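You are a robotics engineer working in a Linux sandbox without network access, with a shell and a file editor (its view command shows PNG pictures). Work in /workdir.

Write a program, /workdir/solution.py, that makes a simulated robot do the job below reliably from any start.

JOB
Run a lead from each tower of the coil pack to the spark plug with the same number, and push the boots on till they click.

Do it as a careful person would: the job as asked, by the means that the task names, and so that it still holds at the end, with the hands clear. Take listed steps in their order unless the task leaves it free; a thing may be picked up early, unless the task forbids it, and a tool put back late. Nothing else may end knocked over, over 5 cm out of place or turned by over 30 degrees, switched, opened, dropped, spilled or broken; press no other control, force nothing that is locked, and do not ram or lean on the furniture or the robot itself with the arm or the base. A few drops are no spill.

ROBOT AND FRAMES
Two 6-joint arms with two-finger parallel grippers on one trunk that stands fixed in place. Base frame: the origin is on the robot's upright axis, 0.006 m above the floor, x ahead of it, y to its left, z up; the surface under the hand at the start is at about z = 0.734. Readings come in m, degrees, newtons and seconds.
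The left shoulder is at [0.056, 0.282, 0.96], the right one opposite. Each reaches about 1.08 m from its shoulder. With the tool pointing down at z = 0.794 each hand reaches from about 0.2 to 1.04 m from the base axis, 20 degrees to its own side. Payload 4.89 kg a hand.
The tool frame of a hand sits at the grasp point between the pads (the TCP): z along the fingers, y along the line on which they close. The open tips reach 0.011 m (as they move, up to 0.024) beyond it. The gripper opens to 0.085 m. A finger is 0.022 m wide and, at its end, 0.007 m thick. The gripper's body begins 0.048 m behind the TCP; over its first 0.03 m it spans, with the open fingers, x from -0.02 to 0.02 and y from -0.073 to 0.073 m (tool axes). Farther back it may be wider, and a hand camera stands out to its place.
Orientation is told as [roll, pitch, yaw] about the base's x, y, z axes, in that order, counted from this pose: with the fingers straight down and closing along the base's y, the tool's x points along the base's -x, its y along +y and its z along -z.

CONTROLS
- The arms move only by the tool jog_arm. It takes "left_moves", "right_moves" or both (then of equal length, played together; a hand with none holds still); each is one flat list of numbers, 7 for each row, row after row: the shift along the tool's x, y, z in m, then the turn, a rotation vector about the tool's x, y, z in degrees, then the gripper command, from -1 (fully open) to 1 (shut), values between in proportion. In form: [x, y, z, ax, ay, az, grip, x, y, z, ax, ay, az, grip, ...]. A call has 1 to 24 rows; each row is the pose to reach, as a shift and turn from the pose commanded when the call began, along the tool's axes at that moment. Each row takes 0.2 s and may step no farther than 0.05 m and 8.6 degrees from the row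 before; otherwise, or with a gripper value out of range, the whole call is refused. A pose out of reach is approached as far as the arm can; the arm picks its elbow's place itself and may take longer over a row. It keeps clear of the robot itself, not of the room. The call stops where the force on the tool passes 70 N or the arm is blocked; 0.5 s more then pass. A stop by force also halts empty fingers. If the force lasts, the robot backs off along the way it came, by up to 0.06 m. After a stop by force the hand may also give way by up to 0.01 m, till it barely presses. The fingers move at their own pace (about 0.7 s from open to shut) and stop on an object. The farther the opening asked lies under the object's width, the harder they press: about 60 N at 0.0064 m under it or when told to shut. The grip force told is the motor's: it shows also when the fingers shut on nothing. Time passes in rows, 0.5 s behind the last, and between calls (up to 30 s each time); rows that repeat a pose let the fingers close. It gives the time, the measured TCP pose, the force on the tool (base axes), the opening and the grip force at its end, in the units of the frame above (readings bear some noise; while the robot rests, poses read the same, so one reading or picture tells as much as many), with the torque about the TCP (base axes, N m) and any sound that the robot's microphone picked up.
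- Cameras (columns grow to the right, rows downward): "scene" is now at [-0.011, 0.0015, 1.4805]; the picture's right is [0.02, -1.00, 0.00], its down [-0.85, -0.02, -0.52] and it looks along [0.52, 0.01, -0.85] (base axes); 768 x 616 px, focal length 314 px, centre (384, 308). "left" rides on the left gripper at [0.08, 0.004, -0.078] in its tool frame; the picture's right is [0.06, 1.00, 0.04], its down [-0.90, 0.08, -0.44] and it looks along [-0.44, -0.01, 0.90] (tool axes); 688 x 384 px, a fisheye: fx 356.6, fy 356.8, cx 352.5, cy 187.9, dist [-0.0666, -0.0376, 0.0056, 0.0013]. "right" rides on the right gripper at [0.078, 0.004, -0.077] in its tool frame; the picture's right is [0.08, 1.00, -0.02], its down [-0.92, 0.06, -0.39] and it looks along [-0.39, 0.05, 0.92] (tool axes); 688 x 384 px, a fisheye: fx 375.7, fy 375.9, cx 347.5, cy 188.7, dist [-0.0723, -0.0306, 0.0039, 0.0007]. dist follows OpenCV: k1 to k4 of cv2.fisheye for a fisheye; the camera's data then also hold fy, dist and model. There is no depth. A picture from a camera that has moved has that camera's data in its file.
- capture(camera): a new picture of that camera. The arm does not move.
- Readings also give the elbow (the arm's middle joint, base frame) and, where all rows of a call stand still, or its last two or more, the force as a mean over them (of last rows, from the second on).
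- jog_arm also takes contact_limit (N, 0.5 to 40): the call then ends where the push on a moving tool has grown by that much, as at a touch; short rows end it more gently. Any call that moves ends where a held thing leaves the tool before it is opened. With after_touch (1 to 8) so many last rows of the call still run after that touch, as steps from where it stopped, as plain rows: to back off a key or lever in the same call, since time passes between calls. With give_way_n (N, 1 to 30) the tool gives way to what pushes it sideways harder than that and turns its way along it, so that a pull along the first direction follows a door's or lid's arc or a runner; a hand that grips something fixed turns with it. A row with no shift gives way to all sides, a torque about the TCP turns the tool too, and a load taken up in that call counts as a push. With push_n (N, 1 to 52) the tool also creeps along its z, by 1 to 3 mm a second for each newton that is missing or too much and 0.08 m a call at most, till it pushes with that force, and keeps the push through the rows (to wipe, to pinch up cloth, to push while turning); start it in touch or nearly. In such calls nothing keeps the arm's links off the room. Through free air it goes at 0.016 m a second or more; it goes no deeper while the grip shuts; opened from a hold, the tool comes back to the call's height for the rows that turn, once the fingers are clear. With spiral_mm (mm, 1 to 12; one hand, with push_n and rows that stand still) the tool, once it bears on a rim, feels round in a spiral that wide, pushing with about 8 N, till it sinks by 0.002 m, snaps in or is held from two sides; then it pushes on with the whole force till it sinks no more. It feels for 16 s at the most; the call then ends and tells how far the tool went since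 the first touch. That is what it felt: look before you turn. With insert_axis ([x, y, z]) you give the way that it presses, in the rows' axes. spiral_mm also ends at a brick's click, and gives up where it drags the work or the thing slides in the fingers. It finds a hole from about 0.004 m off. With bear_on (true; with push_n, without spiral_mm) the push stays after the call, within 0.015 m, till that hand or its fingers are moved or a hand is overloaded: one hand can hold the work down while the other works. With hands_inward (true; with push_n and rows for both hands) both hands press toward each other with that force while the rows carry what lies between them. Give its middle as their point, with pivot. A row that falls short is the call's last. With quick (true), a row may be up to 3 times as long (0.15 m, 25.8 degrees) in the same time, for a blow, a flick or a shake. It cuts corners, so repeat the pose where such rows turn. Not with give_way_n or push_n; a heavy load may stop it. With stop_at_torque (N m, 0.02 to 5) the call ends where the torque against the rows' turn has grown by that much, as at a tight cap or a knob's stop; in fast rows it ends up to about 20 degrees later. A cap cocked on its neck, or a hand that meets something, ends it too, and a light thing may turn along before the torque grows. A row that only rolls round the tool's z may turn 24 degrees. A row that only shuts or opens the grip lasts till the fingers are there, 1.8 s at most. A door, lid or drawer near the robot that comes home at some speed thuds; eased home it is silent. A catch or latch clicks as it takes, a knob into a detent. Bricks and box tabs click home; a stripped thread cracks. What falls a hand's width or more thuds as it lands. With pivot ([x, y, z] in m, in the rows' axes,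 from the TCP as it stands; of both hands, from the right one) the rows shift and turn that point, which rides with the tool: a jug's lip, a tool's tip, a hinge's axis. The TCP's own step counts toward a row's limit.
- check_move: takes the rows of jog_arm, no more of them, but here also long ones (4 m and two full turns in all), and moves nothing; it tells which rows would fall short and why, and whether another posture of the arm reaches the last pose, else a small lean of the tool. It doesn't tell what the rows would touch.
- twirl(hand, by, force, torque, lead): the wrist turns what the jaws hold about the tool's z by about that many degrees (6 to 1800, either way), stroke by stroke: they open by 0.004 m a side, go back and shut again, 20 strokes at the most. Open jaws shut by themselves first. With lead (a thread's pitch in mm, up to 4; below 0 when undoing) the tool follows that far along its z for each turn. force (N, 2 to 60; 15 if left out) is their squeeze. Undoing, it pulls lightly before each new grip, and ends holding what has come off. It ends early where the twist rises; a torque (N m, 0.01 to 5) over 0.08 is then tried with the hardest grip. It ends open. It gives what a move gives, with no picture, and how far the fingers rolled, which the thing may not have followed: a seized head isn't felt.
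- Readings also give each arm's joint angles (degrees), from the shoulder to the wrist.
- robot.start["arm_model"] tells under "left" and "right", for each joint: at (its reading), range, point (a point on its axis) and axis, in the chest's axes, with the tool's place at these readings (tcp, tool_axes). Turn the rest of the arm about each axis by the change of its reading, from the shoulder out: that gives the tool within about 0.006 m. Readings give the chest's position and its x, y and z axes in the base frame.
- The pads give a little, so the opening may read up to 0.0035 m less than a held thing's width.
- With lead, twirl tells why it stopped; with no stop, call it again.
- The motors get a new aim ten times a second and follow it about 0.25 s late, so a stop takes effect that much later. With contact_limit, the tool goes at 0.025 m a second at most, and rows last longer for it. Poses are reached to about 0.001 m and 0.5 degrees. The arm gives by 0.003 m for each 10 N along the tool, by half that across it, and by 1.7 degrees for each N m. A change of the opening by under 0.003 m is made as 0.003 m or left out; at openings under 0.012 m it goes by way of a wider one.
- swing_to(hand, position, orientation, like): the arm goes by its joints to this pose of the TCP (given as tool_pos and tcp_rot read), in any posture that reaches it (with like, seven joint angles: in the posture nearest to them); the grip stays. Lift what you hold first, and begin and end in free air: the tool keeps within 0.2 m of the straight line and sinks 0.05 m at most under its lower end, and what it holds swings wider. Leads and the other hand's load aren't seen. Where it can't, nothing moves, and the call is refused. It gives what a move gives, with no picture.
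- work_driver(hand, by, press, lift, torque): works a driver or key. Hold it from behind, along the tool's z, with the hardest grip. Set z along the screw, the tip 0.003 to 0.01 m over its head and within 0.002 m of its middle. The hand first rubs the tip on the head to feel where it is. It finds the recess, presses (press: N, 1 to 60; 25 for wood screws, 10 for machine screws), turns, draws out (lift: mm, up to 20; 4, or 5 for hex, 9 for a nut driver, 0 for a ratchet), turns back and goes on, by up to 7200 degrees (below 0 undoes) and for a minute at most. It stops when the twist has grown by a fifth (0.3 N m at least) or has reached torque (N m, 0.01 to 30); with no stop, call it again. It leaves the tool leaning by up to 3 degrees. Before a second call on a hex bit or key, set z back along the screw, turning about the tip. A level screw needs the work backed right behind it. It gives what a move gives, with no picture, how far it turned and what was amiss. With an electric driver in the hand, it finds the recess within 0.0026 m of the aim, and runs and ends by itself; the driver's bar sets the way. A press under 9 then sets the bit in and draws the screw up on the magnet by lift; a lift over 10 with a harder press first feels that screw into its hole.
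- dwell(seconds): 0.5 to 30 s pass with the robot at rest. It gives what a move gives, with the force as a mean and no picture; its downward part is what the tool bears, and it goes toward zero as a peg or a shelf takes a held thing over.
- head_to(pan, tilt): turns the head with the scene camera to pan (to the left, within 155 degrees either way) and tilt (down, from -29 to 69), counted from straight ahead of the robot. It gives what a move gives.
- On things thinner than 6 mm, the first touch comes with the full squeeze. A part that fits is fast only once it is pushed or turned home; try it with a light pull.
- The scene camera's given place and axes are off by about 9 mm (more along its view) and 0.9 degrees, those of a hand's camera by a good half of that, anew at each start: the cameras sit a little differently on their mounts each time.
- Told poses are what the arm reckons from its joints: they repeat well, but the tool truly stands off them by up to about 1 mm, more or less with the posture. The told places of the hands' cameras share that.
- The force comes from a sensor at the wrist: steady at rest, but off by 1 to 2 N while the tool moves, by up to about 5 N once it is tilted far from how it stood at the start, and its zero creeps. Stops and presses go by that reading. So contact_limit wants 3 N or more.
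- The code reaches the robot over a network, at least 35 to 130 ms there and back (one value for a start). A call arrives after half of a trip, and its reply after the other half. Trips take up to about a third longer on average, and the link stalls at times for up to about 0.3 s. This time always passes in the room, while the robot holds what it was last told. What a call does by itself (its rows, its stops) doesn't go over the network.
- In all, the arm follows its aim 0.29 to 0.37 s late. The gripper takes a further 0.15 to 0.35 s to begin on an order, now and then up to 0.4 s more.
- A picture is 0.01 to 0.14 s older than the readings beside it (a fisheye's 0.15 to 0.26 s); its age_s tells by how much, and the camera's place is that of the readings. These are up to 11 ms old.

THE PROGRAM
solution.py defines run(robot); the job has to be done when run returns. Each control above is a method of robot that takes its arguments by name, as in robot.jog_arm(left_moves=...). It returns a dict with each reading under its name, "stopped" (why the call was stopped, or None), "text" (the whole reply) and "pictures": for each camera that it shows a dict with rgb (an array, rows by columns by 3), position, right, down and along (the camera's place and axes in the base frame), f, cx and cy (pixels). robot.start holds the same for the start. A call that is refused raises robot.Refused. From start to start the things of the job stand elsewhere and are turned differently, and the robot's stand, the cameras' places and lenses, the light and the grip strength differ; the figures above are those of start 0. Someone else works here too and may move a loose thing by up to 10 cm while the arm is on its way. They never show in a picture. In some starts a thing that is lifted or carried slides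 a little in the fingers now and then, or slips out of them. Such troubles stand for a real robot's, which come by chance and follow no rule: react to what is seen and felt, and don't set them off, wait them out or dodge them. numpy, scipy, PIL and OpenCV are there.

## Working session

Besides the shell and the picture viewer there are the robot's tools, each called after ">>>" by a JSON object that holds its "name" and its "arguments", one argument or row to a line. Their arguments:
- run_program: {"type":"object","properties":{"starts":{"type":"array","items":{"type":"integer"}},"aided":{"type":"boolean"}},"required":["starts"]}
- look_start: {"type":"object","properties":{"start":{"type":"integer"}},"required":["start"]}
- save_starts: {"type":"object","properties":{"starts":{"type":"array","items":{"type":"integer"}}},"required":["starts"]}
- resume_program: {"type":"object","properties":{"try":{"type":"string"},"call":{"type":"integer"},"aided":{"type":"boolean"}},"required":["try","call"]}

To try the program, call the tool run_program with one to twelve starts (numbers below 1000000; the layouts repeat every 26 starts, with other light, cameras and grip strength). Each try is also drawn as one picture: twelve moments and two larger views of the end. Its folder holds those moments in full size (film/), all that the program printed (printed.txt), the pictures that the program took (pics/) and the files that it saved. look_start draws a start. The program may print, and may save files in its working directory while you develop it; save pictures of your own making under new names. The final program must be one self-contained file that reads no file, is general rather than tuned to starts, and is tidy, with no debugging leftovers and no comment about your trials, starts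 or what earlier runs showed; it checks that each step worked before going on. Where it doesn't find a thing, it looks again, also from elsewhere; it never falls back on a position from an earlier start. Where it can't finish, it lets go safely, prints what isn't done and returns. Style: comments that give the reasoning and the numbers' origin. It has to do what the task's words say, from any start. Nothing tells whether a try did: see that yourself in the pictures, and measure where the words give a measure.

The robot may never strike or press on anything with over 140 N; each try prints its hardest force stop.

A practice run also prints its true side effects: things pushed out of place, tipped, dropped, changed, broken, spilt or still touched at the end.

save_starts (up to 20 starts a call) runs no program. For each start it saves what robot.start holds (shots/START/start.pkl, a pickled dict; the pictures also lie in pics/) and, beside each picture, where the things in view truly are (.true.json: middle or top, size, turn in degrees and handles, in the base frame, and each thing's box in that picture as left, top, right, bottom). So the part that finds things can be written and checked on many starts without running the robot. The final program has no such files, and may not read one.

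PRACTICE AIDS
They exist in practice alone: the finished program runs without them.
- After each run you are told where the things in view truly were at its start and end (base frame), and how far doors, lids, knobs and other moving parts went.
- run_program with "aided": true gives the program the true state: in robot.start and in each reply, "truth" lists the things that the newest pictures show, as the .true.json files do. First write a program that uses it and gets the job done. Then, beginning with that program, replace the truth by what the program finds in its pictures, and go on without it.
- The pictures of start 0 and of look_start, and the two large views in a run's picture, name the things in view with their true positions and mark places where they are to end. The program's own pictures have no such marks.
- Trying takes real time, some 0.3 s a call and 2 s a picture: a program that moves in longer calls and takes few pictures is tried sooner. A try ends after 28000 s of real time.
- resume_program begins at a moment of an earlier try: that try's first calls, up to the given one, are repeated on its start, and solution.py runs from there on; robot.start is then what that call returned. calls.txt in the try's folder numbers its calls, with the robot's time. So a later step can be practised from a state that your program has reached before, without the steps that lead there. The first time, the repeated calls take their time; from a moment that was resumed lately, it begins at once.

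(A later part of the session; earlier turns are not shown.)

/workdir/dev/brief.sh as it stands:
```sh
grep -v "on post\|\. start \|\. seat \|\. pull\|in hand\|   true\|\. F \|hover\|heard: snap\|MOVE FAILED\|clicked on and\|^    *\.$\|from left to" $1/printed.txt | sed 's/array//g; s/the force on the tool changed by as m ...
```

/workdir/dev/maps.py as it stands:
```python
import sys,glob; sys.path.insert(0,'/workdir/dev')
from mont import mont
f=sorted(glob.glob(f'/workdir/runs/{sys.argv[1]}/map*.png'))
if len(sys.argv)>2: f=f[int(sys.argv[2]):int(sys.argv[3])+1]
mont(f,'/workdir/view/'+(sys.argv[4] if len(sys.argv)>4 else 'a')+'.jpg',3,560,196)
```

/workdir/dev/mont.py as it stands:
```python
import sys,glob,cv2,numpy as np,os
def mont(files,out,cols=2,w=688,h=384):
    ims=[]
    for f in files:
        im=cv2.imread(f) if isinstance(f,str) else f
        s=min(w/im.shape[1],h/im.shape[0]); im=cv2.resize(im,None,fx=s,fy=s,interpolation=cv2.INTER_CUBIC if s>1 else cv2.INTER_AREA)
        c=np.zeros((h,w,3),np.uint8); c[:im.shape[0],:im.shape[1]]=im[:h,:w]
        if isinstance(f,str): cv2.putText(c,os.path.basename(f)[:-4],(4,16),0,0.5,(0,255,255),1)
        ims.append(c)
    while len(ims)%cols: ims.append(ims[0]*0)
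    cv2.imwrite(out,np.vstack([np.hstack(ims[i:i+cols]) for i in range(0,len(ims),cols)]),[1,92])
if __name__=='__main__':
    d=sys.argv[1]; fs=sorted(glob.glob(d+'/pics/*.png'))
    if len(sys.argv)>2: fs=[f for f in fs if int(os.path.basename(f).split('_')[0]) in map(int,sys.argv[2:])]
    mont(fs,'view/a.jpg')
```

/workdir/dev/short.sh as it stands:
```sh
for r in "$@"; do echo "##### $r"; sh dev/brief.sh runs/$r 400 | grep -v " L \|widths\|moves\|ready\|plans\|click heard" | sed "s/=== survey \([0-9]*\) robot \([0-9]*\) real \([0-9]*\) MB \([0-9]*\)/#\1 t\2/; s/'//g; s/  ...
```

>>> {"name": "run_program", "arguments": {
  "starts": [113,43,71,74,57,58,60,49]
}}

```text
start 113: the program ran to its end; ended at 609 s after 468 calls; force stops 0; side effects: wj lead1 b on the floor; picture: runs/023_start113/film.png
truly, at the start (base frame, m): plug lead middle [0.224, 0.161, 0.737]; lead boot middle [0.227, 0.416, 0.757], turned 127.0 degrees; lead boot middle [0.325, -0.07, 0.754], turned 38.0 degrees; plug lead middle [0.379, -0.061, 0.751]; lead boot middle [0.32, 0.197, 0.754], turned -166.0 degrees; lead boot middle [0.431, -0.321, 0.754], turned -179.0 degrees; plug lead middle [0.399, 0.014, 0.754]; lead boot middle [0.423, 0.278, 0.754], turned 170.0 degrees; lead boot middle [0.413, -0.25, 0.763], turned 19.0 degrees; plug lead middle [0.519, -0.028, 0.75]; lead boot middle [0.53, 0.156, 0.754], turned -11.0 degrees; lead boot middle [0.551, -0.21, 0.754], turned -163.0 degrees; lead chart middle [0.792, -0.169, 0.877], turned -82.0 degrees
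truly, at the end (base frame, m): plug lead middle [0.404, 0.097, 0.794]; lead boot middle [0.494, 0.292, 0.805], turned -86.0 degrees; lead boot middle [0.511, -0.088, 0.804], turned -84.0 degrees; plug lead middle [0.397, -0.044, 0.796]; lead boot middle [0.502, 0.132, 0.805], turned 93.0 degrees; lead boot middle [0.517, -0.207, 0.805], turned 92.0 degrees; plug lead middle [0.418, -0.044, 0.791]; lead boot middle [0.505, 0.052, 0.805], turned -85.0 degrees; lead boot middle [0.513, -0.127, 0.805], turned -139.0 degrees; lead chart middle [0.792, -0.169, 0.877], turned -82.0 degrees
                                                                                                                                                                                                                                                                                                                                                                                                                                                                                                                                                                                                                                                                                                                                                                                                                                                                                                                                                                                                                                                                                                                                                                                                                                                                                                                                                                                                                                                                                                                                                                                                                                                                                                                                                                                                                                                                              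                                                                                                                                                                                                                                                                                                                                                                                                                                                                                                                                                                                                                                                                                                                    .

start 43: the program ran to its end; ended at 1022 s after 794 calls; force stops 0; side effects: none; picture: runs/023_start43/film.png
truly, at the start (base frame, m): plug lead middle [0.643, 0.002, 0.737]; lead boot middle [0.604, 0.253, 0.741], turned -154.0 degrees; lead boot middle [0.57, -0.244, 0.741], turned -28.0 degrees; plug lead middle [0.69, -0.175, 0.737]; lead boot middle [0.731, 0.087, 0.741], turned 171.0 degrees; lead boot middle [0.649, -0.437, 0.741], turned -8.0 degrees; plug lead middle [0.745, -0.068, 0.737]; lead boot middle [0.74, 0.196, 0.741], turned 14.0 degrees; lead boot middle [0.72, -0.331, 0.741], turned -8.0 degrees; plug lead middle [0.751, -0.112, 0.741]; lead boot middle [0.787, 0.069, 0.741], turned 167.0 degrees; lead boot middle [0.75, -0.296, 0.742], turned 0.0 degrees
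truly, at the end (base frame, m): plug lead middle [0.659, -0.001, 0.78]; lead boot middle [0.753, 0.192, 0.792], turned -43.0 degrees; lead boot middle [0.762, -0.187, 0.792], turned 139.0 degrees; plug lead middle [0.661, -0.08, 0.783]; lead boot middle [0.755, 0.112, 0.792], turned -75.0 degrees; lead boot middle [0.764, -0.267, 0.792], turned 99.0 degrees; plug lead middle [0.651, -0.142, 0.773]; lead boot middle [0.757, 0.032, 0.792], turned 145.0 degrees; lead boot middle [0.765, -0.307, 0.792], turned 3.0 degrees; plug lead middle [0.669, -0.141, 0.787]; lead boot middle [0.759, -0.048, 0.792], turned -119.0 degrees; lead boot middle [0.763, -0.227, 0.792], turned 115.0 degrees
                                                                                                                                                                                                                                                                                                                                                                                                                                                                                                                                                                                                                                                                                                                                                                                                                                                                                                                                                                                                                                                                                                                                                                                                                                                                                                                                                                                                                                                                                                                                                                                                                                                                                                                                                                         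                                                                                                                                                                                                                                                                                                                                                                                                                                                                                                                                                                                                                                                                                                                                                                                                                         .

start 71: the program ran to its end; ended at 837 s after 584 calls; force stops 0; side effects: none; picture: runs/023_start71/film.png
truly, at the start (base frame, m): plug lead middle [0.425, 0.041, 0.753]; lead boot middle [0.394, 0.302, 0.757], turned -157.0 degrees; lead boot middle [0.408, -0.224, 0.757], turned -6.0 degrees; plug lead middle [0.503, -0.043, 0.755]; lead boot middle [0.535, 0.221, 0.758], turned -33.0 degrees; lead boot middle [0.448, -0.28, 0.757], turned 116.0 degrees; plug lead middle [0.485, 0.075, 0.757]; lead boot middle [0.461, 0.341, 0.757], turned -176.0 degrees; lead boot middle [0.516, -0.19, 0.758], turned -19.0 degrees; plug lead middle [0.472, 0.034, 0.76]; lead boot middle [0.364, 0.179, 0.758], turned 34.0 degrees; lead boot middle [0.55, -0.128, 0.76], turned -129.0 degrees
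truly, at the end (base frame, m): plug lead middle [0.513, -0.063, 0.792]; lead boot middle [0.595, 0.137, 0.808], turned 13.0 degrees; lead boot middle [0.631, -0.24, 0.808], turned -119.0 degrees; plug lead middle [0.516, -0.131, 0.783]; lead boot middle [0.602, 0.058, 0.808], turned 95.0 degrees; lead boot middle [0.635, -0.28, 0.808], turned 95.0 degrees; plug lead middle [0.505, 0.021, 0.791]; lead boot middle [0.587, 0.217, 0.808], turned -84.0 degrees; lead boot middle [0.623, -0.16, 0.808], turned -85.0 degrees; plug lead middle [0.529, -0.122, 0.796]; lead boot middle [0.61, -0.022, 0.808], turned -85.0 degrees; lead boot middle [0.627, -0.201, 0.808], turned -85.0 degrees
                                                                                                                                                                                                                                                                                                                                                                                                                                                                                                                                                                                                                                                                                                                                                                                                                                                                                                                                                                                                                                                                                                                                                                                                                                                                                                                                                                                                                                                                                                                                                                                                                                                                                                                                                                            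                                                                                                                                                                                                                                                                                                                                                                                                                                                                                                                                                                                                                                                                                                                                                                                                                      .

start 74: the program ran to its end; ended at 603 s after 474 calls; force stops 0; side effects: none; picture: runs/023_start74/film.png
truly, at the start (base frame, m): plug lead middle [0.292, 0.18, 0.752]; lead boot middle [0.311, 0.441, 0.756], turned -14.0 degrees; lead boot middle [0.36, -0.07, 0.756], turned -152.0 degrees; plug lead middle [0.397, 0.031, 0.752]; lead boot middle [0.358, 0.294, 0.756], turned -169.0 degrees; lead boot middle [0.397, -0.234, 0.756], turned -6.0 degrees; plug lead middle [0.453, 0.028, 0.752]; lead boot middle [0.432, 0.291, 0.756], turned 2.0 degrees; lead boot middle [0.535, -0.222, 0.756], turned -156.0 degrees; plug lead middle [0.42, 0.189, 0.756]; lead boot middle [0.394, 0.37, 0.756], turned -11.0 degrees; lead boot middle [0.461, 0.007, 0.758], turned -149.0 degrees; lead chart middle [0.86, -0.255, 0.885], turned -86.0 degrees
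truly, at the end (base frame, m): plug lead middle [0.462, 0.015, 0.798]; lead boot middle [0.546, 0.213, 0.807], turned -173.0 degrees; lead boot middle [0.575, -0.166, 0.807], turned -87.0 degrees; plug lead middle [0.457, 0.095, 0.794]; lead boot middle [0.54, 0.292, 0.807], turned 102.0 degrees; lead boot middle [0.569, -0.086, 0.807], turned -106.0 degrees; plug lead middle [0.456, -0.046, 0.785]; lead boot middle [0.552, 0.133, 0.807], turned 82.0 degrees; lead boot middle [0.578, -0.206, 0.807], turned -145.0 degrees; plug lead middle [0.475, -0.048, 0.792]; lead boot middle [0.559, 0.053, 0.807], turned 93.0 degrees; lead boot middle [0.572, -0.126, 0.807], turned 96.0 degrees
                                                                                                                                                                                                                                                                                                                                                                                                                                                                                                                                                                                                                                                                                                                                                                                                                                                                                                                                                                                                                                                                                                                                                                                                                                                                                                                                                                                                                                                                                                                                                                                                                                                                                                                                                                         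                                                                                                                                                                                                                                                                                                                                                                                                                                                                                                                                                                                                                                                                                                                                                                                                                         .

start 57: the program ran to its end; ended at 809 s after 620 calls; force stops 0; side effects: none; picture: runs/023_start57/film.png
truly, at the start (base frame, m): plug lead middle [0.334, -0.114, 0.74]; lead boot middle [0.451, 0.112, 0.744], turned -34.0 degrees; lead boot middle [0.28, -0.369, 0.744], turned 4.0 degrees; plug lead middle [0.405, -0.319, 0.739]; lead boot middle [0.401, -0.053, 0.744], turned 176.0 degrees; lead boot middle [0.44, -0.582, 0.744], turned -171.0 degrees; plug lead middle [0.528, -0.106, 0.739]; lead boot middle [0.552, 0.159, 0.744], turned 174.0 degrees; lead boot middle [0.503, -0.371, 0.744], turned 172.0 degrees; plug lead middle [0.489, -0.192, 0.742]; lead boot middle [0.573, -0.026, 0.744], turned -32.0 degrees; lead boot middle [0.423, -0.365, 0.744], turned 166.0 degrees; lead chart middle [0.764, -0.515, 0.863], turned -102.0 degrees
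truly, at the end (base frame, m): plug lead middle [0.43, -0.235, 0.786]; lead boot middle [0.561, -0.066, 0.795], turned 86.0 degrees; lead boot middle [0.486, -0.439, 0.794], turned 78.0 degrees; plug lead middle [0.442, -0.155, 0.781]; lead boot middle [0.576, 0.012, 0.795], turned 86.0 degrees; lead boot middle [0.502, -0.36, 0.794], turned 92.0 degrees; plug lead middle [0.403, -0.291, 0.772]; lead boot middle [0.545, -0.145, 0.794], turned 64.0 degrees; lead boot middle [0.478, -0.478, 0.795], turned -100.0 degrees; plug lead middle [0.421, -0.29, 0.795]; lead boot middle [0.529, -0.223, 0.795], turned 78.0 degrees; lead boot middle [0.494, -0.399, 0.795], turned 80.0 degrees
                                                                                                                                                                                                                                                                                                                                                                                                                                                                                                                                                                                                                                                                                                                                                                                                                                                                                                                                                                                                                                                                                                                                                                                                                                                                                                                                                                                                                                                                                                                                                                                                                                                                                                                                                                            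                                                                                                                                                                                                                                                                                                                                                                                                                                                                                                                                                                                                                                                                                                                                                                                                                      .

start 58: the program ran to its end; ended at 911 s after 625 calls; force stops 0; side effects: none; picture: runs/023_start58/film.png
truly, at the start (base frame, m): plug lead middle [0.485, 0.15, 0.754]; lead boot middle [0.403, 0.402, 0.751], turned -166.0 degrees; lead boot middle [0.582, -0.097, 0.751], turned 18.0 degrees; plug lead middle [0.513, -0.008, 0.75]; lead boot middle [0.54, 0.256, 0.751], turned 174.0 degrees; lead boot middle [0.505, -0.273, 0.751], turned 1.0 degrees; plug lead middle [0.494, 0.032, 0.75]; lead boot middle [0.406, 0.278, 0.752], turned -165.0 degrees; lead boot middle [0.54, -0.212, 0.751], turned -29.0 degrees; plug lead middle [0.453, -0.195, 0.749]; lead boot middle [0.453, -0.38, 0.753], turned 156.0 degrees; lead boot middle [0.463, -0.01, 0.753], turned 22.0 degrees; lead chart middle [0.806, -0.293, 0.879], turned -99.0 degrees
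truly, at the end (base frame, m): plug lead middle [0.451, -0.022, 0.79]; lead boot middle [0.546, 0.169, 0.803], turned -88.0 degrees; lead boot middle [0.552, -0.21, 0.802], turned -92.0 degrees; plug lead middle [0.451, 0.058, 0.786]; lead boot middle [0.544, 0.249, 0.803], turned 85.0 degrees; lead boot middle [0.551, -0.13, 0.802], turned 93.0 degrees; plug lead middle [0.447, -0.087, 0.776]; lead boot middle [0.547, 0.089, 0.802], turned 91.0 degrees; lead boot middle [0.554, -0.25, 0.803], turned 90.0 degrees; plug lead middle [0.458, -0.081, 0.803]; lead boot middle [0.552, -0.17, 0.803], turned -90.0 degrees; lead boot middle [0.549, 0.01, 0.803], turned -90.0 degrees
                                                                                                                                                                                                                                                                                                                                                                                                                                                                                                                                                                                                                                                                                                                                                                                                                                                                                                                                                                                                                                                                                                                                                                                                                                                                                                                                                                                                                                                                                                                                                                                                                                                                                                                                                                                 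                                                                                                                                                                                                                                                                                                                                                                                                                                                                                                                                                                                                                                                                                                                                                                                                                 .

start 60: the program ran to its end; ended at 813 s after 558 calls; force stops 0; side effects: none; picture: runs/023_start60/film.png
truly, at the start (base frame, m): plug lead middle [0.48, -0.048, 0.753]; lead boot middle [0.521, 0.204, 0.752], turned -28.0 degrees; lead boot middle [0.562, -0.286, 0.753], turned -136.0 degrees; plug lead middle [0.477, -0.117, 0.748]; lead boot middle [0.373, 0.125, 0.752], turned -152.0 degrees; lead boot middle [0.529, -0.376, 0.752], turned 3.0 degrees; plug lead middle [0.517, -0.134, 0.748]; lead boot middle [0.426, 0.111, 0.752], turned -150.0 degrees; lead boot middle [0.548, -0.394, 0.752], turned 3.0 degrees; plug lead middle [0.578, -0.048, 0.748]; lead boot middle [0.578, 0.135, 0.752], turned -5.0 degrees; lead boot middle [0.63, -0.224, 0.752], turned -166.0 degrees
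truly, at the end (base frame, m): plug lead middle [0.5, 0.009, 0.794]; lead boot middle [0.565, 0.214, 0.803], turned 76.0 degrees; lead boot middle [0.628, -0.16, 0.803], turned -62.0 degrees; plug lead middle [0.514, -0.069, 0.788]; lead boot middle [0.578, 0.136, 0.803], turned -58.0 degrees; lead boot middle [0.641, -0.239, 0.803], turned -65.0 degrees; plug lead middle [0.513, -0.128, 0.78]; lead boot middle [0.592, 0.057, 0.803], turned 86.0 degrees; lead boot middle [0.648, -0.278, 0.803], turned -140.0 degrees; plug lead middle [0.529, -0.126, 0.793]; lead boot middle [0.605, -0.022, 0.803], turned 74.0 degrees; lead boot middle [0.635, -0.199, 0.803], turned 171.0 degrees
                                                                                                                                                                                                                                                                                                                                                                                                                                                                                                                                                                                                                                                                                                                                                                                                                                                                                                                                                                                                                                                                                                                                                                                                                                                                                                                                                                                                                                                                                                                                                                                                                                                                                                                                                                            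                                                                                                                                                                                                                                                                                                                                                                                                                                                                                                                                                                                                                                                                                                                                                                                                                      .

start 49: the program ran to its end; ended at 741 s after 574 calls; force stops 0; side effects: wj lead2 a on the floor; wj lead2 b on the floor; picture: runs/023_start49/film.png
truly, at the start (base frame, m): plug lead middle [0.334, -0.063, 0.741]; lead boot middle [0.333, 0.203, 0.745], turned -167.0 degrees; lead boot middle [0.32, -0.328, 0.745], turned -4.0 degrees; plug lead middle [0.492, -0.128, 0.741]; lead boot middle [0.427, 0.126, 0.745], turned -166.0 degrees; lead boot middle [0.494, -0.388, 0.745], turned -12.0 degrees; plug lead middle [0.369, 0.033, 0.745]; lead boot middle [0.438, 0.26, 0.745], turned -154.0 degrees; lead boot middle [0.34, -0.224, 0.746], turned 1.0 degrees; plug lead middle [0.463, -0.135, 0.742]; lead boot middle [0.502, 0.04, 0.746], turned 180.0 degrees; lead boot middle [0.418, -0.311, 0.745], turned -16.0 degrees; lead chart middle [0.78, -0.402, 0.863], turned -102.0 degrees
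truly, at the end (base frame, m): plug lead middle [0.468, -0.011, 0.785]; lead boot middle [0.602, 0.156, 0.796], turned 108.0 degrees; lead boot middle [0.528, -0.216, 0.796], turned 43.0 degrees; plug lead middle [0.098, -0.355, 0.005]; lead boot middle [-0.133, -0.269, 0.005], turned 52.0 degrees; plug lead middle [0.446, -0.132, 0.784]; lead boot middle [0.57, -0.001, 0.796], turned 80.0 degrees; lead boot middle [0.504, -0.333, 0.796], turned 76.0 degrees; plug lead middle [0.449, -0.151, 0.781]; lead boot middle [0.555, -0.079, 0.796], turned 85.0 degrees; lead boot middle [0.52, -0.255, 0.796], turned 61.0 degrees; lead chart middle [0.78, -0.402, 0.863], turned -102.0 degrees
                                                                                                                                                                                                                                                                                                                                                                                                                                                                                                                                                                                                                                                                                                                                                                                                                                                                                                                                                                                                                                                                                                                                                                                                                                                                                                                                                                                                                                                                                                                                                                                                                                                                                                                                                                         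                                                                                                                                                                                                                                                                                                                                                                                                                                                                                                                                                                                                                                                                                                                                                                                                                         .
```

```bash
cd /workdir && W=330 sh dev/short.sh 023_start113 023_start49; python3 dev/maps.py 023_start113 0 5 a; python3 dev/maps.py 023_start49 0 11 b
```

```text
##### 023_start113
#0 t36 step hoist 2 [l [-.3 -.15 .004] -54 [] c] [[-.213 -.051] -95] MISS REPLY 11.9 None [heard: thud thud] [left [-.2135 -.0506 .1174] [-.7 . -1.3] .0556] REPLY 112.2 None [heard: thud] [left [-.2132 -.0504 .2007] [-.5 . -.2] .0556]
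#1 t128 step drag 2 [r [-.041 -.216 .004] -80 [9 0 0] c] [[-.173 -.216] -80] REPLY 158.8 stopped in row 11 right hand: CONTACT [] [right [-.1729 -.2161 .0315] [-.4 .4 3.1] .0064]
#2 t182 step carry 1 [l [-.096 -.019 .009] 69 [-18 0 0] B r [-.116 -.383 .009] -74 [] B] [[-.129 -.118] 99 [-.072 -.478] -82]
#3 t240 step fit 2 [l [-.124 -.108 .01] 94 [] B r [-.073 -.478 .009] -78 [] B] None shift left -.4 shift right .0 sl 1 29 28.7; sr 1 16 28.5;
#4 t337 step fit 1 [l [-.118 .11 .009] 76 [] B r [-.151 -.418 .019] -86 [] B] None shift left .6 shift right .8 sl 1 26 28.9; sr 1 19 27.7;
#5 t433 step fit 0 [l [-.234 .008 .011] 104 [] B r [-.228 -.516 .009] -98 [] B] None shift left .0 shift right 1.2 sl 1 20 28.7; sr 1 35 28.4;
#6 t536 step
#7 t565 step
#8 t599 step not finished no lead was found that a hand can take; no boot is fast on: plug 2 tower 2 

##### 023_start49
#0 t35 step hoist 3 [l [-.23 .19 .009] 127 [] B] [[-.265 .351] 94]
#1 t130 step carry 0 [l [-.32 .114 .009] 100 [] B r [-.229 -.413 .009] -83 [-9 0 0] B] [[-.266 .136] 98 [-.189 -.393] -82]
#2 t189 step carry 3 [l [-.265 .348 .009] 106 [] B r [-.309 -.135 .012] -77 [] B] [[-.093 .252] 70 [-.259 -.204] -111]
#3 t250 step fit 1 [l [-.122 -.013 .01] 71 [] B r [-.136 -.377 .009] -95 [] B] None shift left .0 shift right .0 sl 1 21 29.5; sr 1 27 28.4;
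#4 t342 step fit 2 [l [-.093 .255 .01] 92 [] B r [-.261 -.204 .009] -96 [] B] None shift left -.6 shift right -.6 sl 1 18 28.4; sr 1 23 28.2;
#5 t436 step fit 1 [l [-.199 .06 .009] 110 [] B r [-.045 -.441 .01] -91 [] B] None shift left .0 shift right 6.6 a boot has slid in the fingers putting the lead down to take it anew REPLY 499.0 stopped in row 6 right hand: CONTACT [] [left [-.3494 .0595 .0422] [.1 .5 .1] .0179 right [-.1938 -.4408 .0438] [.4 .2 1.1] .0179] MISS
#6 t522 step fit 0 [l [-.268 .137 .009] 95 [] B r [-.188 -.442 .027] -72 [] B] None these two boots are not on one lead putting the lead down to take it anew REPLY 563.3 stopped in row 6 right hand: CONTACT [] [left [-.2687 .1382 .0417] [-.5 .4 .2] .0176 right [-.1874 -.4429 .0431] [.9 .3 .2] .0179] MISS REPLY 567.8 None [heard:
#7 t585 step fit 0 [l [-.267 .139 .008] 99 [] B r [-.192 -.39 .009] -88 [] B] None shift left -.2 shift right -.2 sl 1 19 28.9; sr 1 18 28.3;
#8 t674 step
#9 t700 step
#10 t731 step not finished no lead was found that a hand can take; no boot is fast on: plug 2 tower 2 
```

View /workdir/view/a.jpg

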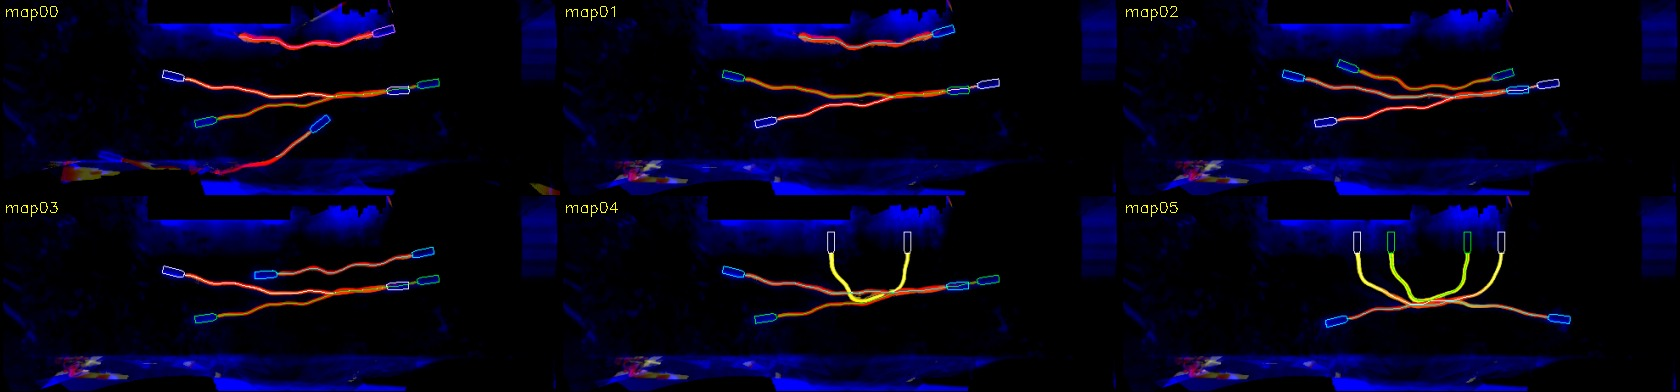

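View /workdir/view/b.jpg

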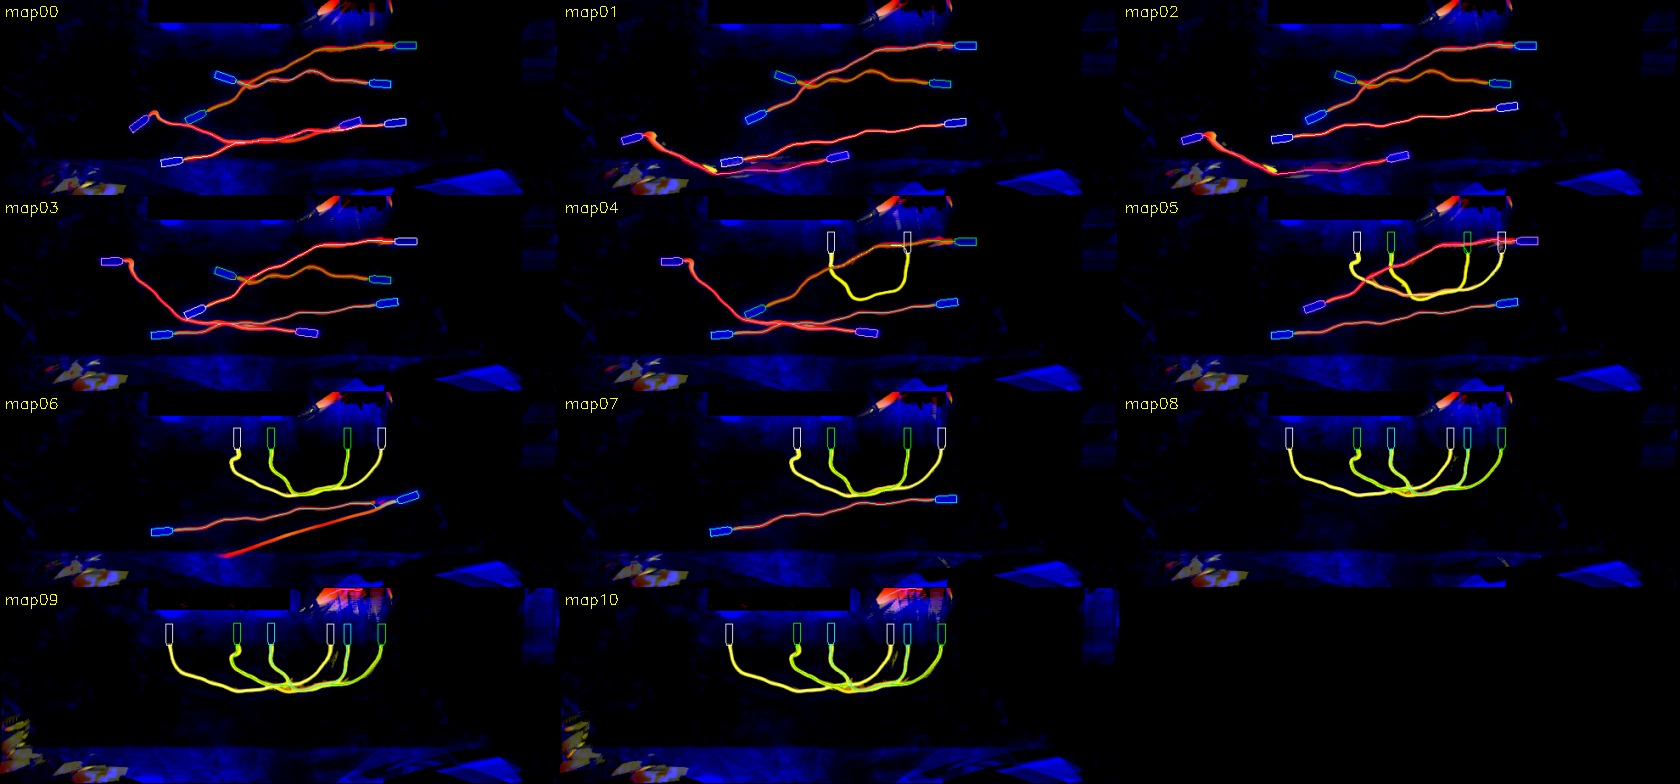

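```bash
cd /workdir && W=300 sh dev/short.sh 023_start43 023_start71 023_start74 023_start57 023_start58 023_start60; ls runs/023_start49/film; awk 'NR>=44 && NR<=75' runs/023_start49/calls.txt | cut -c1-150
```

```text
##### 023_start43
#0 t76 step carry 1 [l [-.088 -.067 .004] 82 [] c r [-.164 -.508 .009] -100 [] B] [[-.234 .186] 86 [-.265 -.261] -95]
#1 t152 step drag 3 [r [-.06 -.206 .008] -92 [] c] [[-.17 -.206] -92]
#2 t201 step hoist 1 [l [-.094 -.009 .009] 69 [-9 0 0] B] [[-.283 .305] 89]
#3 t268 step carry 0 [l [-.102 .117 .01] -113 [0 10 0] B r [-.178 -.406 .01] -91 [] B] [[-.094 .219] -95 [-.131 -.306] -94]
#4 t322 step fit 1 [l [-.089 .222 .01] 77 [] B r [-.126 -.309 .01] -94 [] B] None shift left -.2 shift right -.2 sl 1 49 3.4; sr 1 53 29.1;
#5 t418 step fit 0 [l [-.19 .189 .008] 111 [] B r [-.237 -.314 .009] -118 [] B] None shift left .0 shift right -.2 sl 1 36 3.3; sr 1 28 28.5;
#6 t513 step fit 0 [l [-.227 .271 .009] 87 [] B r [-.265 -.261 .009] -95 [] B] None shift left 1.4 a boot has slid in the fingers putting the lead down to take it anew REPLY 564.4 stopped in row 10 left hand: CONTACT [] [left [-.2285 .2707 .0329] [-.4 .3 .9] .0175 right [-.2656 -.2611 .0307] [-.5 -.
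#7 t585 step fit 0 [l [-.229 .265 .008] 87 [] B r [-.266 -.267 .008] -95 [] B] None shift left -.8 shift right 1.0 a boot has slid in the fingers putting the lead down to take it anew REPLY 636.8 stopped in row 11 right hand: CONTACT [] [left [-.2295 .2653 .0307] [-.3 .4 -.8] .0175 right [-.2657 -.2
#8 t658 step fit 1 [l [-.28 .307 .008] 89 [] B r [-.283 -.067 .009] -91 [] B] None shift left -.2 shift right .0 sl 1 41 3.1; sr 1 25 29.3;
#9 t753 step carry 0 [l [-.229 .22 .01] 87 [] c r [-.261 -.221 .009] -96 [] c] [[-.193 .239] 82 [-.254 -.199] -99]
#10 t805 step fit 0 [l [-.185 .283 .009] 82 [] B r [-.257 -.245 .009] -96 [] B] None shift left 6.0 a boot has slid in the fingers putting the lead down to take it anew REPLY 854.7 stopped in row 11 left hand: CONTACT [] [left [-.1838 .2831 .0342] [-. -.3 1.5] .0175 right [-.2574 -.2443 .0326] [.2 1
#11 t876 step carry 0 [l [-.19 .24 .009] 80 [] c r [-.253 -.199 .009] -97 [] c] [[-.156 .258] 78 [-.249 -.176] -101]
#12 t928 step fit 0 [l [-.148 .302 .009] 79 [] B r [-.256 -.22 .009] -100 [] B] None shift left -.4 shift right -.6 sl 1 51 3.7; sr 1 32 29.1;
#13 t1022 done: all four leads are clicked on at both ends 

##### 023_start71
#0 t38 step carry 1 [l [-.275 .104 .01] 129 [] B r [-.118 -.221 .013] -68 [] B] [[-.265 .271] 90 [-.265 -.091] -91]
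#1 t114 step carry 2 [l [-.187 .375 .01] 70 [] B r [-.161 -.137 .018] -65 [] B] [[-.158 .202] 82 [-.229 -.307] -98]
#2 t177 step carry 1 [l [-.097 .129 .009] 76 [-18 0 0] B r [-.236 -.363 .009] -161 [] B] [[-.145 .149] 90 [-.139 -.363] -90]
#3 t238 step fit 1 [l [-.141 .153 .01] 84 [] B r [-.157 -.362 .01] -139 [] B] None shift left .6 shift right -1.4 sl 1 24 26.9; sr 1 32 28.6;
#4 t343 step fit 2 [l [-.163 .213 .01] 68 [] B r [-.22 -.315 .011] -92 [] B] None shift left .0 shift right .4 sl 1 27 27.5; sr 1 27 28.0;
#5 t445 step hoist 0 [r [-.269 -.239 .011] -118 [] B] [[-.082 -.632] -65] REPLY 461.8 stopped in row 10 right hand: CONTACT [] [right [-.2697 -.2385 .0317] [-.6 .2 1.9] .0248] MISS
#6 t482 step hoist 0 [l [-.216 .097 .01] 105 [] B] [[-.27 .233] 89] REPLY 499.0 stopped in row 11 left hand: CONTACT [] [left [-.2168 .0975 .0302] [-.7 -.1 2.4] .0248] REPLY 53.0 stopped in row 10 left hand: CONTACT [] [left [-.2705 .2323 .0325] [-.1 .7 1.] .0189]
#7 t554 step hoist 1 [l [-.271 .231 .01] 105 [] B] [[-.266 .275] 90]
#8 t626 step fit 0 [l [-.23 .226 .01] 106 [] B r [-.267 -.304 .009] -104 [] B] None shift left .0 shift right .0 sl 1 29 29.1; sr 1 30 29.9;
#9 t730 step fit 0 [l [-.264 .273 .011] 93 [] B r [-.29 -.092 .009] -91 [] B] None shift left .0 shift right .6 sl 1 32 27.5; sr 1 28 27.6;
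#10 t836 done: all four leads are clicked on at both ends 

##### 023_start74
#0 t34 step carry 3 [l [-.264 .286 .009] 71 [9 0 0] B r [-.254 -.229 .009] -66 [] B] [[-.263 .065] 90 [-.265 -.451] -90]
#1 t107 step carry 3 [l [-.187 .21 .009] 75 [] B r [-.154 -.115 .012] -89 [] c] [[-.241 -.199] 118 [-.088 -.488] -65]
#2 t177 step carry 0 [l [-.156 .127 .009] 82 [] B r [-.092 -.394 .01] -69 [18 0 0] B] [[-.175 .07] 102 [-.072 -.444] -79]
#3 t232 step fit 0 [l [-.175 .08 .009] 104 [] B r [-.066 -.444 .01] -79 [] B] None shift left -.2 shift right .0 sl 1 18 29.8; sr 1 17 28.4;
#4 t324 step fit 2 [l [-.232 -.194 .011] 103 [] B r [-.069 -.53 .009] -69 [] B] None shift left .0 shift right .0 sl 1 13 3.3; sr 1 21 28.4;
#5 t418 step fit 1 [l [-.23 .136 .009] 98 [] B r [-.231 -.397 .01] -98 [] B] None shift left -.2 shift right -.6 sl 1 21 3.0; sr 1 19 28.2;
#6 t512 step fit 0 [l [-.267 .061 .009] 86 [] B r [-.268 -.473 .01] -87 [] B] None shift left -.2 shift right -.2 sl 1 18 3.1; sr 1 20 28.9;
#7 t603 done: all four leads are clicked on at both ends 

##### 023_start57
#0 t36 step drag 0 [l [-.09 -.058 .006] 61 [] c] [[-.17 -.058] 61]
#1 t89 step carry 0 [l [-.14 .042 .007] 68 [] c r [-.213 -.279 .009] -102 [-9 0 0] B] [[-.223 -.128] 106 [-.13 -.444] -74]
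#2 t150 step carry 2 [l [-.102 .258 .01] 86 [] B r [-.054 -.217 .009] -84 [] c] [[-.087 .307] 86 [-.12 -.169] -95]
#3 t206 step fit 2 [l [-.087 .308 .01] 87 [] B r [-.124 -.227 .01] -92 [] B] None shift left -.2 shift right .0 sl 1 47 27.6; sr 1 26 28.1;
#4 t305 step fit 0 [l [-.207 .022 .01] 98 [] B r [-.064 -.491 .01] -69 [] B] None shift left -2.2 a boot has slid in the fingers putting the lead down to take it anew REPLY 36.0 stopped in row 11 left hand: CONTACT [] [left [-.2464 .0232 .0341] [.5 .3 -.3] .0184 right [-.1032 -.4925 .0331] [.7 -.1 2
#5 t382 step carry 0 [l [-.232 -.022 .017] 94 [] c r [-.1 -.487 .012] -68 [] B] [[-.123 .298] 73 [-.257 -.167] -106]
#6 t450 step fit 2 [l [-.116 .348 .01] 71 [] B r [-.265 -.165 .014] -104 [] B] None shift left -.2 shift right -.2 sl 1 31 27.2; sr 1 21 28.6;
#7 t547 step fit 1 [l [-.234 -.082 .011] 103 [] B r [-.132 -.443 .01] -76 [] B] None shift left -.2 shift right .0 sl 1 57 28.0; sr 1 49 27.4;
#8 t654 step carry 0 [l [-.211 .195 .01] 53 [] B r [-.263 -.317 .009] -74 [-18 0 0] B] [[-.256 .342] 89 [-.249 -.173] -90]
#9 t711 step fit 0 [l [-.253 .345 .01] 90 [] B r [-.254 -.173 .01] -91 [] B] None shift left .0 shift right .0 sl 1 54 28.0; sr 1 28 28.2;
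#10 t809 done: all four leads are clicked on at both ends 

##### 023_start58
#0 t40 step carry 2 [l [-.185 .275 .009] 103 [] B r [-.063 -.102 .015] 111 [-4 10 0] c] [[-.218 .249] 86 [-.247 -.144] 86]
#1 t116 step drag 3 [r [-.06 -.23 .005] -71 [] c] [[-.17 -.23] -71]
#2 t170 step carry 0 [l [-.107 .076 .008] 64 [] c r [-.146 -.351 .007] -86 [] c] [[-.211 -.039] 90 [-.211 -.468] -91] REPLY 189.2 stopped in row 10 right hand: CONTACT [] [left [-.1068 .0762 .0305] [.2 .3 .] .0161 right [-.146 -.3507 .0318] [-.2 . -.3] .0156] MISS
#3 t209 step carry 0 [l [-.085 .116 .009] -118 [9 10 0] B r [-.146 -.346 .007] -88 [] c] [[-.214 .] -90 [-.211 -.462] -92] REPLY 228.3 stopped in row 11 right hand: CONTACT [] [left [-.0908 .1144 .032] [. 1.4 .2] .0252 right [-.1457 -.3452 .0301] [-.3 -.2 -.4] .0161] MISS
#4 t248 step carry 0 [l [-.115 .053 .005] 71 [] c r [-.146 -.351 .007] -86 [] c] [[-.211 -.063] 90 [-.211 -.468] -91] REPLY 267.5 stopped in row 10 right hand: CONTACT [] [left [-.115 .0531 .0301] [-.1 .9 -.4] .0161 right [-.1454 -.3508 .0321] [-.3 -.2 .8] .0161] MISS
#5 t286 step hoist 0 [l [-.121 .034 .004] 70 [] c] [[-.135 .271] 77]
#6 t370 step carry 1 [l [-.179 -.137 .011] 95 [] B r [-.146 -.51 .01] -84 [] B] [[-.218 -.296] 110 [-.09 -.647] -70]
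#7 t435 step carry 1 [l [-.109 .359 .009] 73 [] B r [-.223 -.027 .004] -107 [] c] [[-.202 -.018] 94 [-.174 -.42] -86] REPLY 482.9 stopped in row 11 right hand: CONTACT [] [left [-.203 -.0182 .0304] [-.3 .8 -.1] .0175 right [-.1728 -.4199 .0312] [-.1 -.5 .5] .0055]
#8 t507 step fit 0 [l [-.202 .171 .009] 91 [] B r [-.112 -.338 .009] -111 [] B] None shift left 1.6 shift right -1.4 sl 1 38 3.5; sr 1 15 29.5;
#9 t609 step fit 0 [l [-.194 -.019 .009] 94 [] B r [-.163 -.551 .01] -86 [] B] None shift left -.4 shift right -.8 sl 1 16 29.4; sr 1 12 28.9;
#10 t710 step fit 1 [l [-.218 -.296 .01] 109 [] B r [-.092 -.649 .01] -71 [] B] None shift left .0 shift right .0 sl 1 15 3.0; sr 1 28 28.6;
#11 t811 step fit 0 [l [-.223 .25 .009] 84 [] B r [-.26 -.282 .009] -96 [] B] None shift left -1.4 shift right -.6 sl 1 18 29.9; sr 1 10 29.9;
#12 t910 done: all four leads are clicked on at both ends 

##### 023_start60
#0 t37 step hoist 1 [l [-.092 .117 .009] 53 [-9 0 0] B] [[-.166 .365] 79]
#1 t134 step carry 2 [l [-.16 .364 .009] 77 [] B r [-.265 -.158 .01] -100 [] B] [[-.264 -.03] 90 [-.264 -.562] -90]
#2 t209 step hoist 3 [r [-.175 -.408 .009] -98 [] c] [[-.224 -.585] -91]
#3 t293 step drag 0 [r [-.078 -.237 .004] -66 [] c] [[-.17 -.237] -66]
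#4 t341 step carry 0 [l [-.082 .021 .01] 56 [] B r [-.166 -.282 .008] -90 [] c] [[-.172 .3] 98 [-.128 -.012] -84]
#5 t410 step fit 1 [l [-.173 .3 .009] 96 [] B r [-.114 -.067 .01] -76 [] B] None shift left -.2 shift right .0 sl 1 24 28.5; sr 1 38 28.6;
#6 t511 step fit 0 [l [-.201 .043 .01] 109 [] B r [-.162 -.479 .009] -95 [] B] None shift left -.2 shift right .0 sl 1 25 27.7; sr 1 32 29.1;
#7 t612 step fit 1 [l [-.254 -.102 .01] 83 [] B r [-.224 -.634 .009] -87 [] B] None shift left -.2 shift right .0 sl 1 25 28.2; sr 1 26 29.7;
#8 t713 step fit 0 [l [-.267 -.03 .009] 83 [] B r [-.263 -.562 .009] -86 [] B] None shift left -.6 shift right -.4 sl 1 26 28.1; sr 1 31 29.6;
#9 t812 done: all four leads are clicked on at both ends 

00_0s.png
01_21s.png
02_59s.png
03_115s.png
04_151s.png
05_189s.png
06_238s.png
07_300s.png
08_370s.png
09_507s.png
10_627s.png
11_741s.png
44 58.9 s jog_arm
45 59.0 s capture
46 61.8 s jog_arm
47 64.5 s jog_arm
48 66.2 s jog_arm
49 67.1 s jog_arm
50 86.7 s jog_arm
51 88.2 s jog_arm
52 91.1 s jog_arm
53 96.5 s jog_arm
54 102.0 s jog_arm
55 103.5 s jog_arm
56 104.4 s jog_arm
57 107.3 s jog_arm
58 108.8 s jog_arm
59 110.0 s jog_arm
60 111.8 s jog_arm
61 113.5 s jog_arm
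62 114.7 s jog_arm
63 118.0 s jog_arm
64 120.1 s jog_arm
65 120.2 s capture
66 120.3 s capture
67 122.0 s jog_arm
68 122.1 s capture
69 122.2 s capture
70 123.9 s jog_arm
71 124.0 s capture
72 124.0 s capture
73 125.9 s jog_arm
74 126.0 s capture
75 126.1 s capture
```

View /workdir/runs/023_start49/film.png

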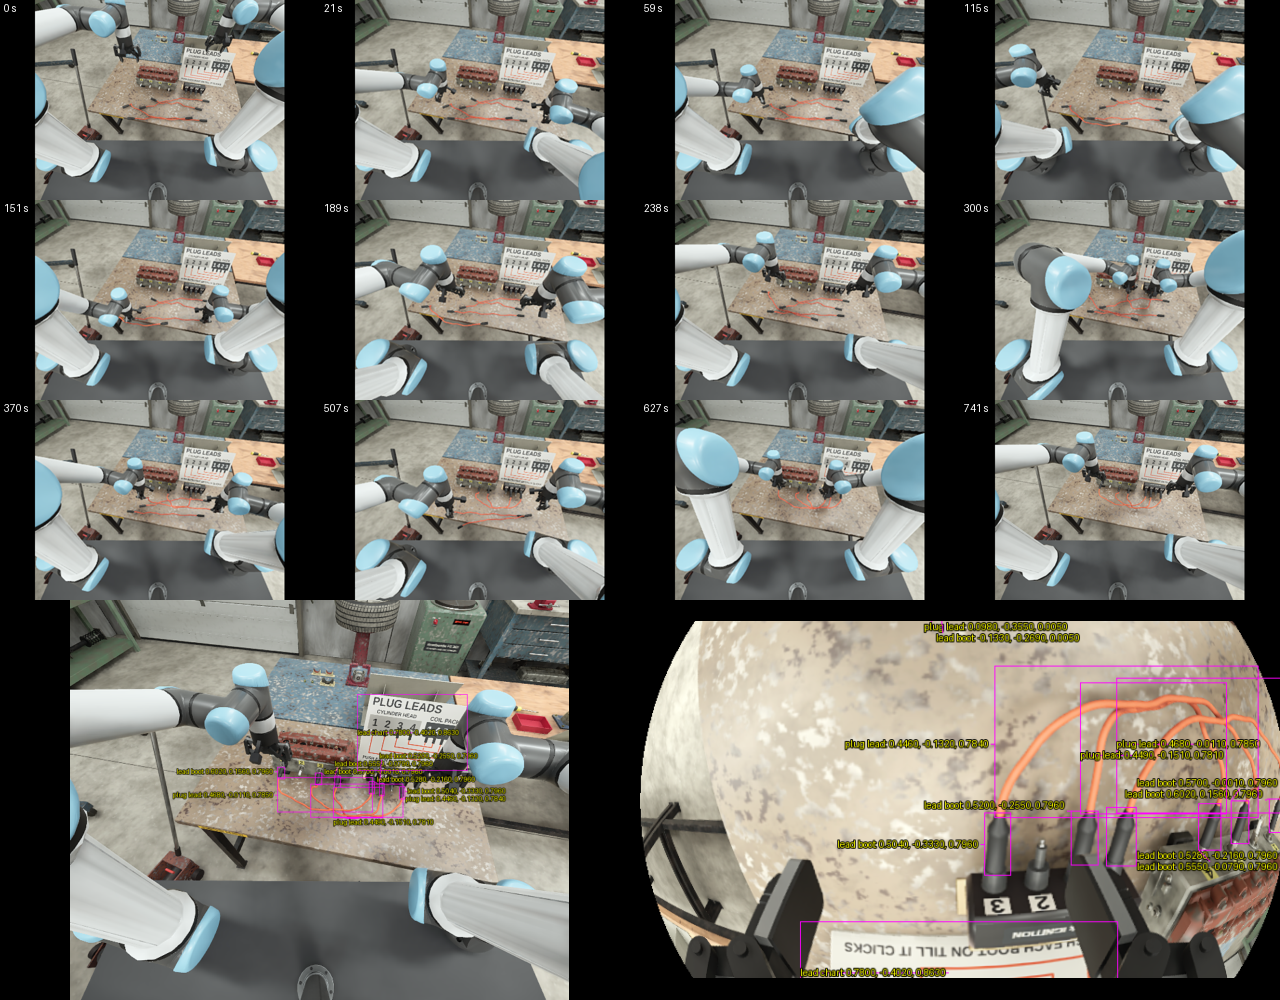

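```bash
cd /workdir && python3 dev/maps.py 023_start58 0 11 a; python3 dev/maps.py 023_start71 0 8 b
```

```text
(no output)
```

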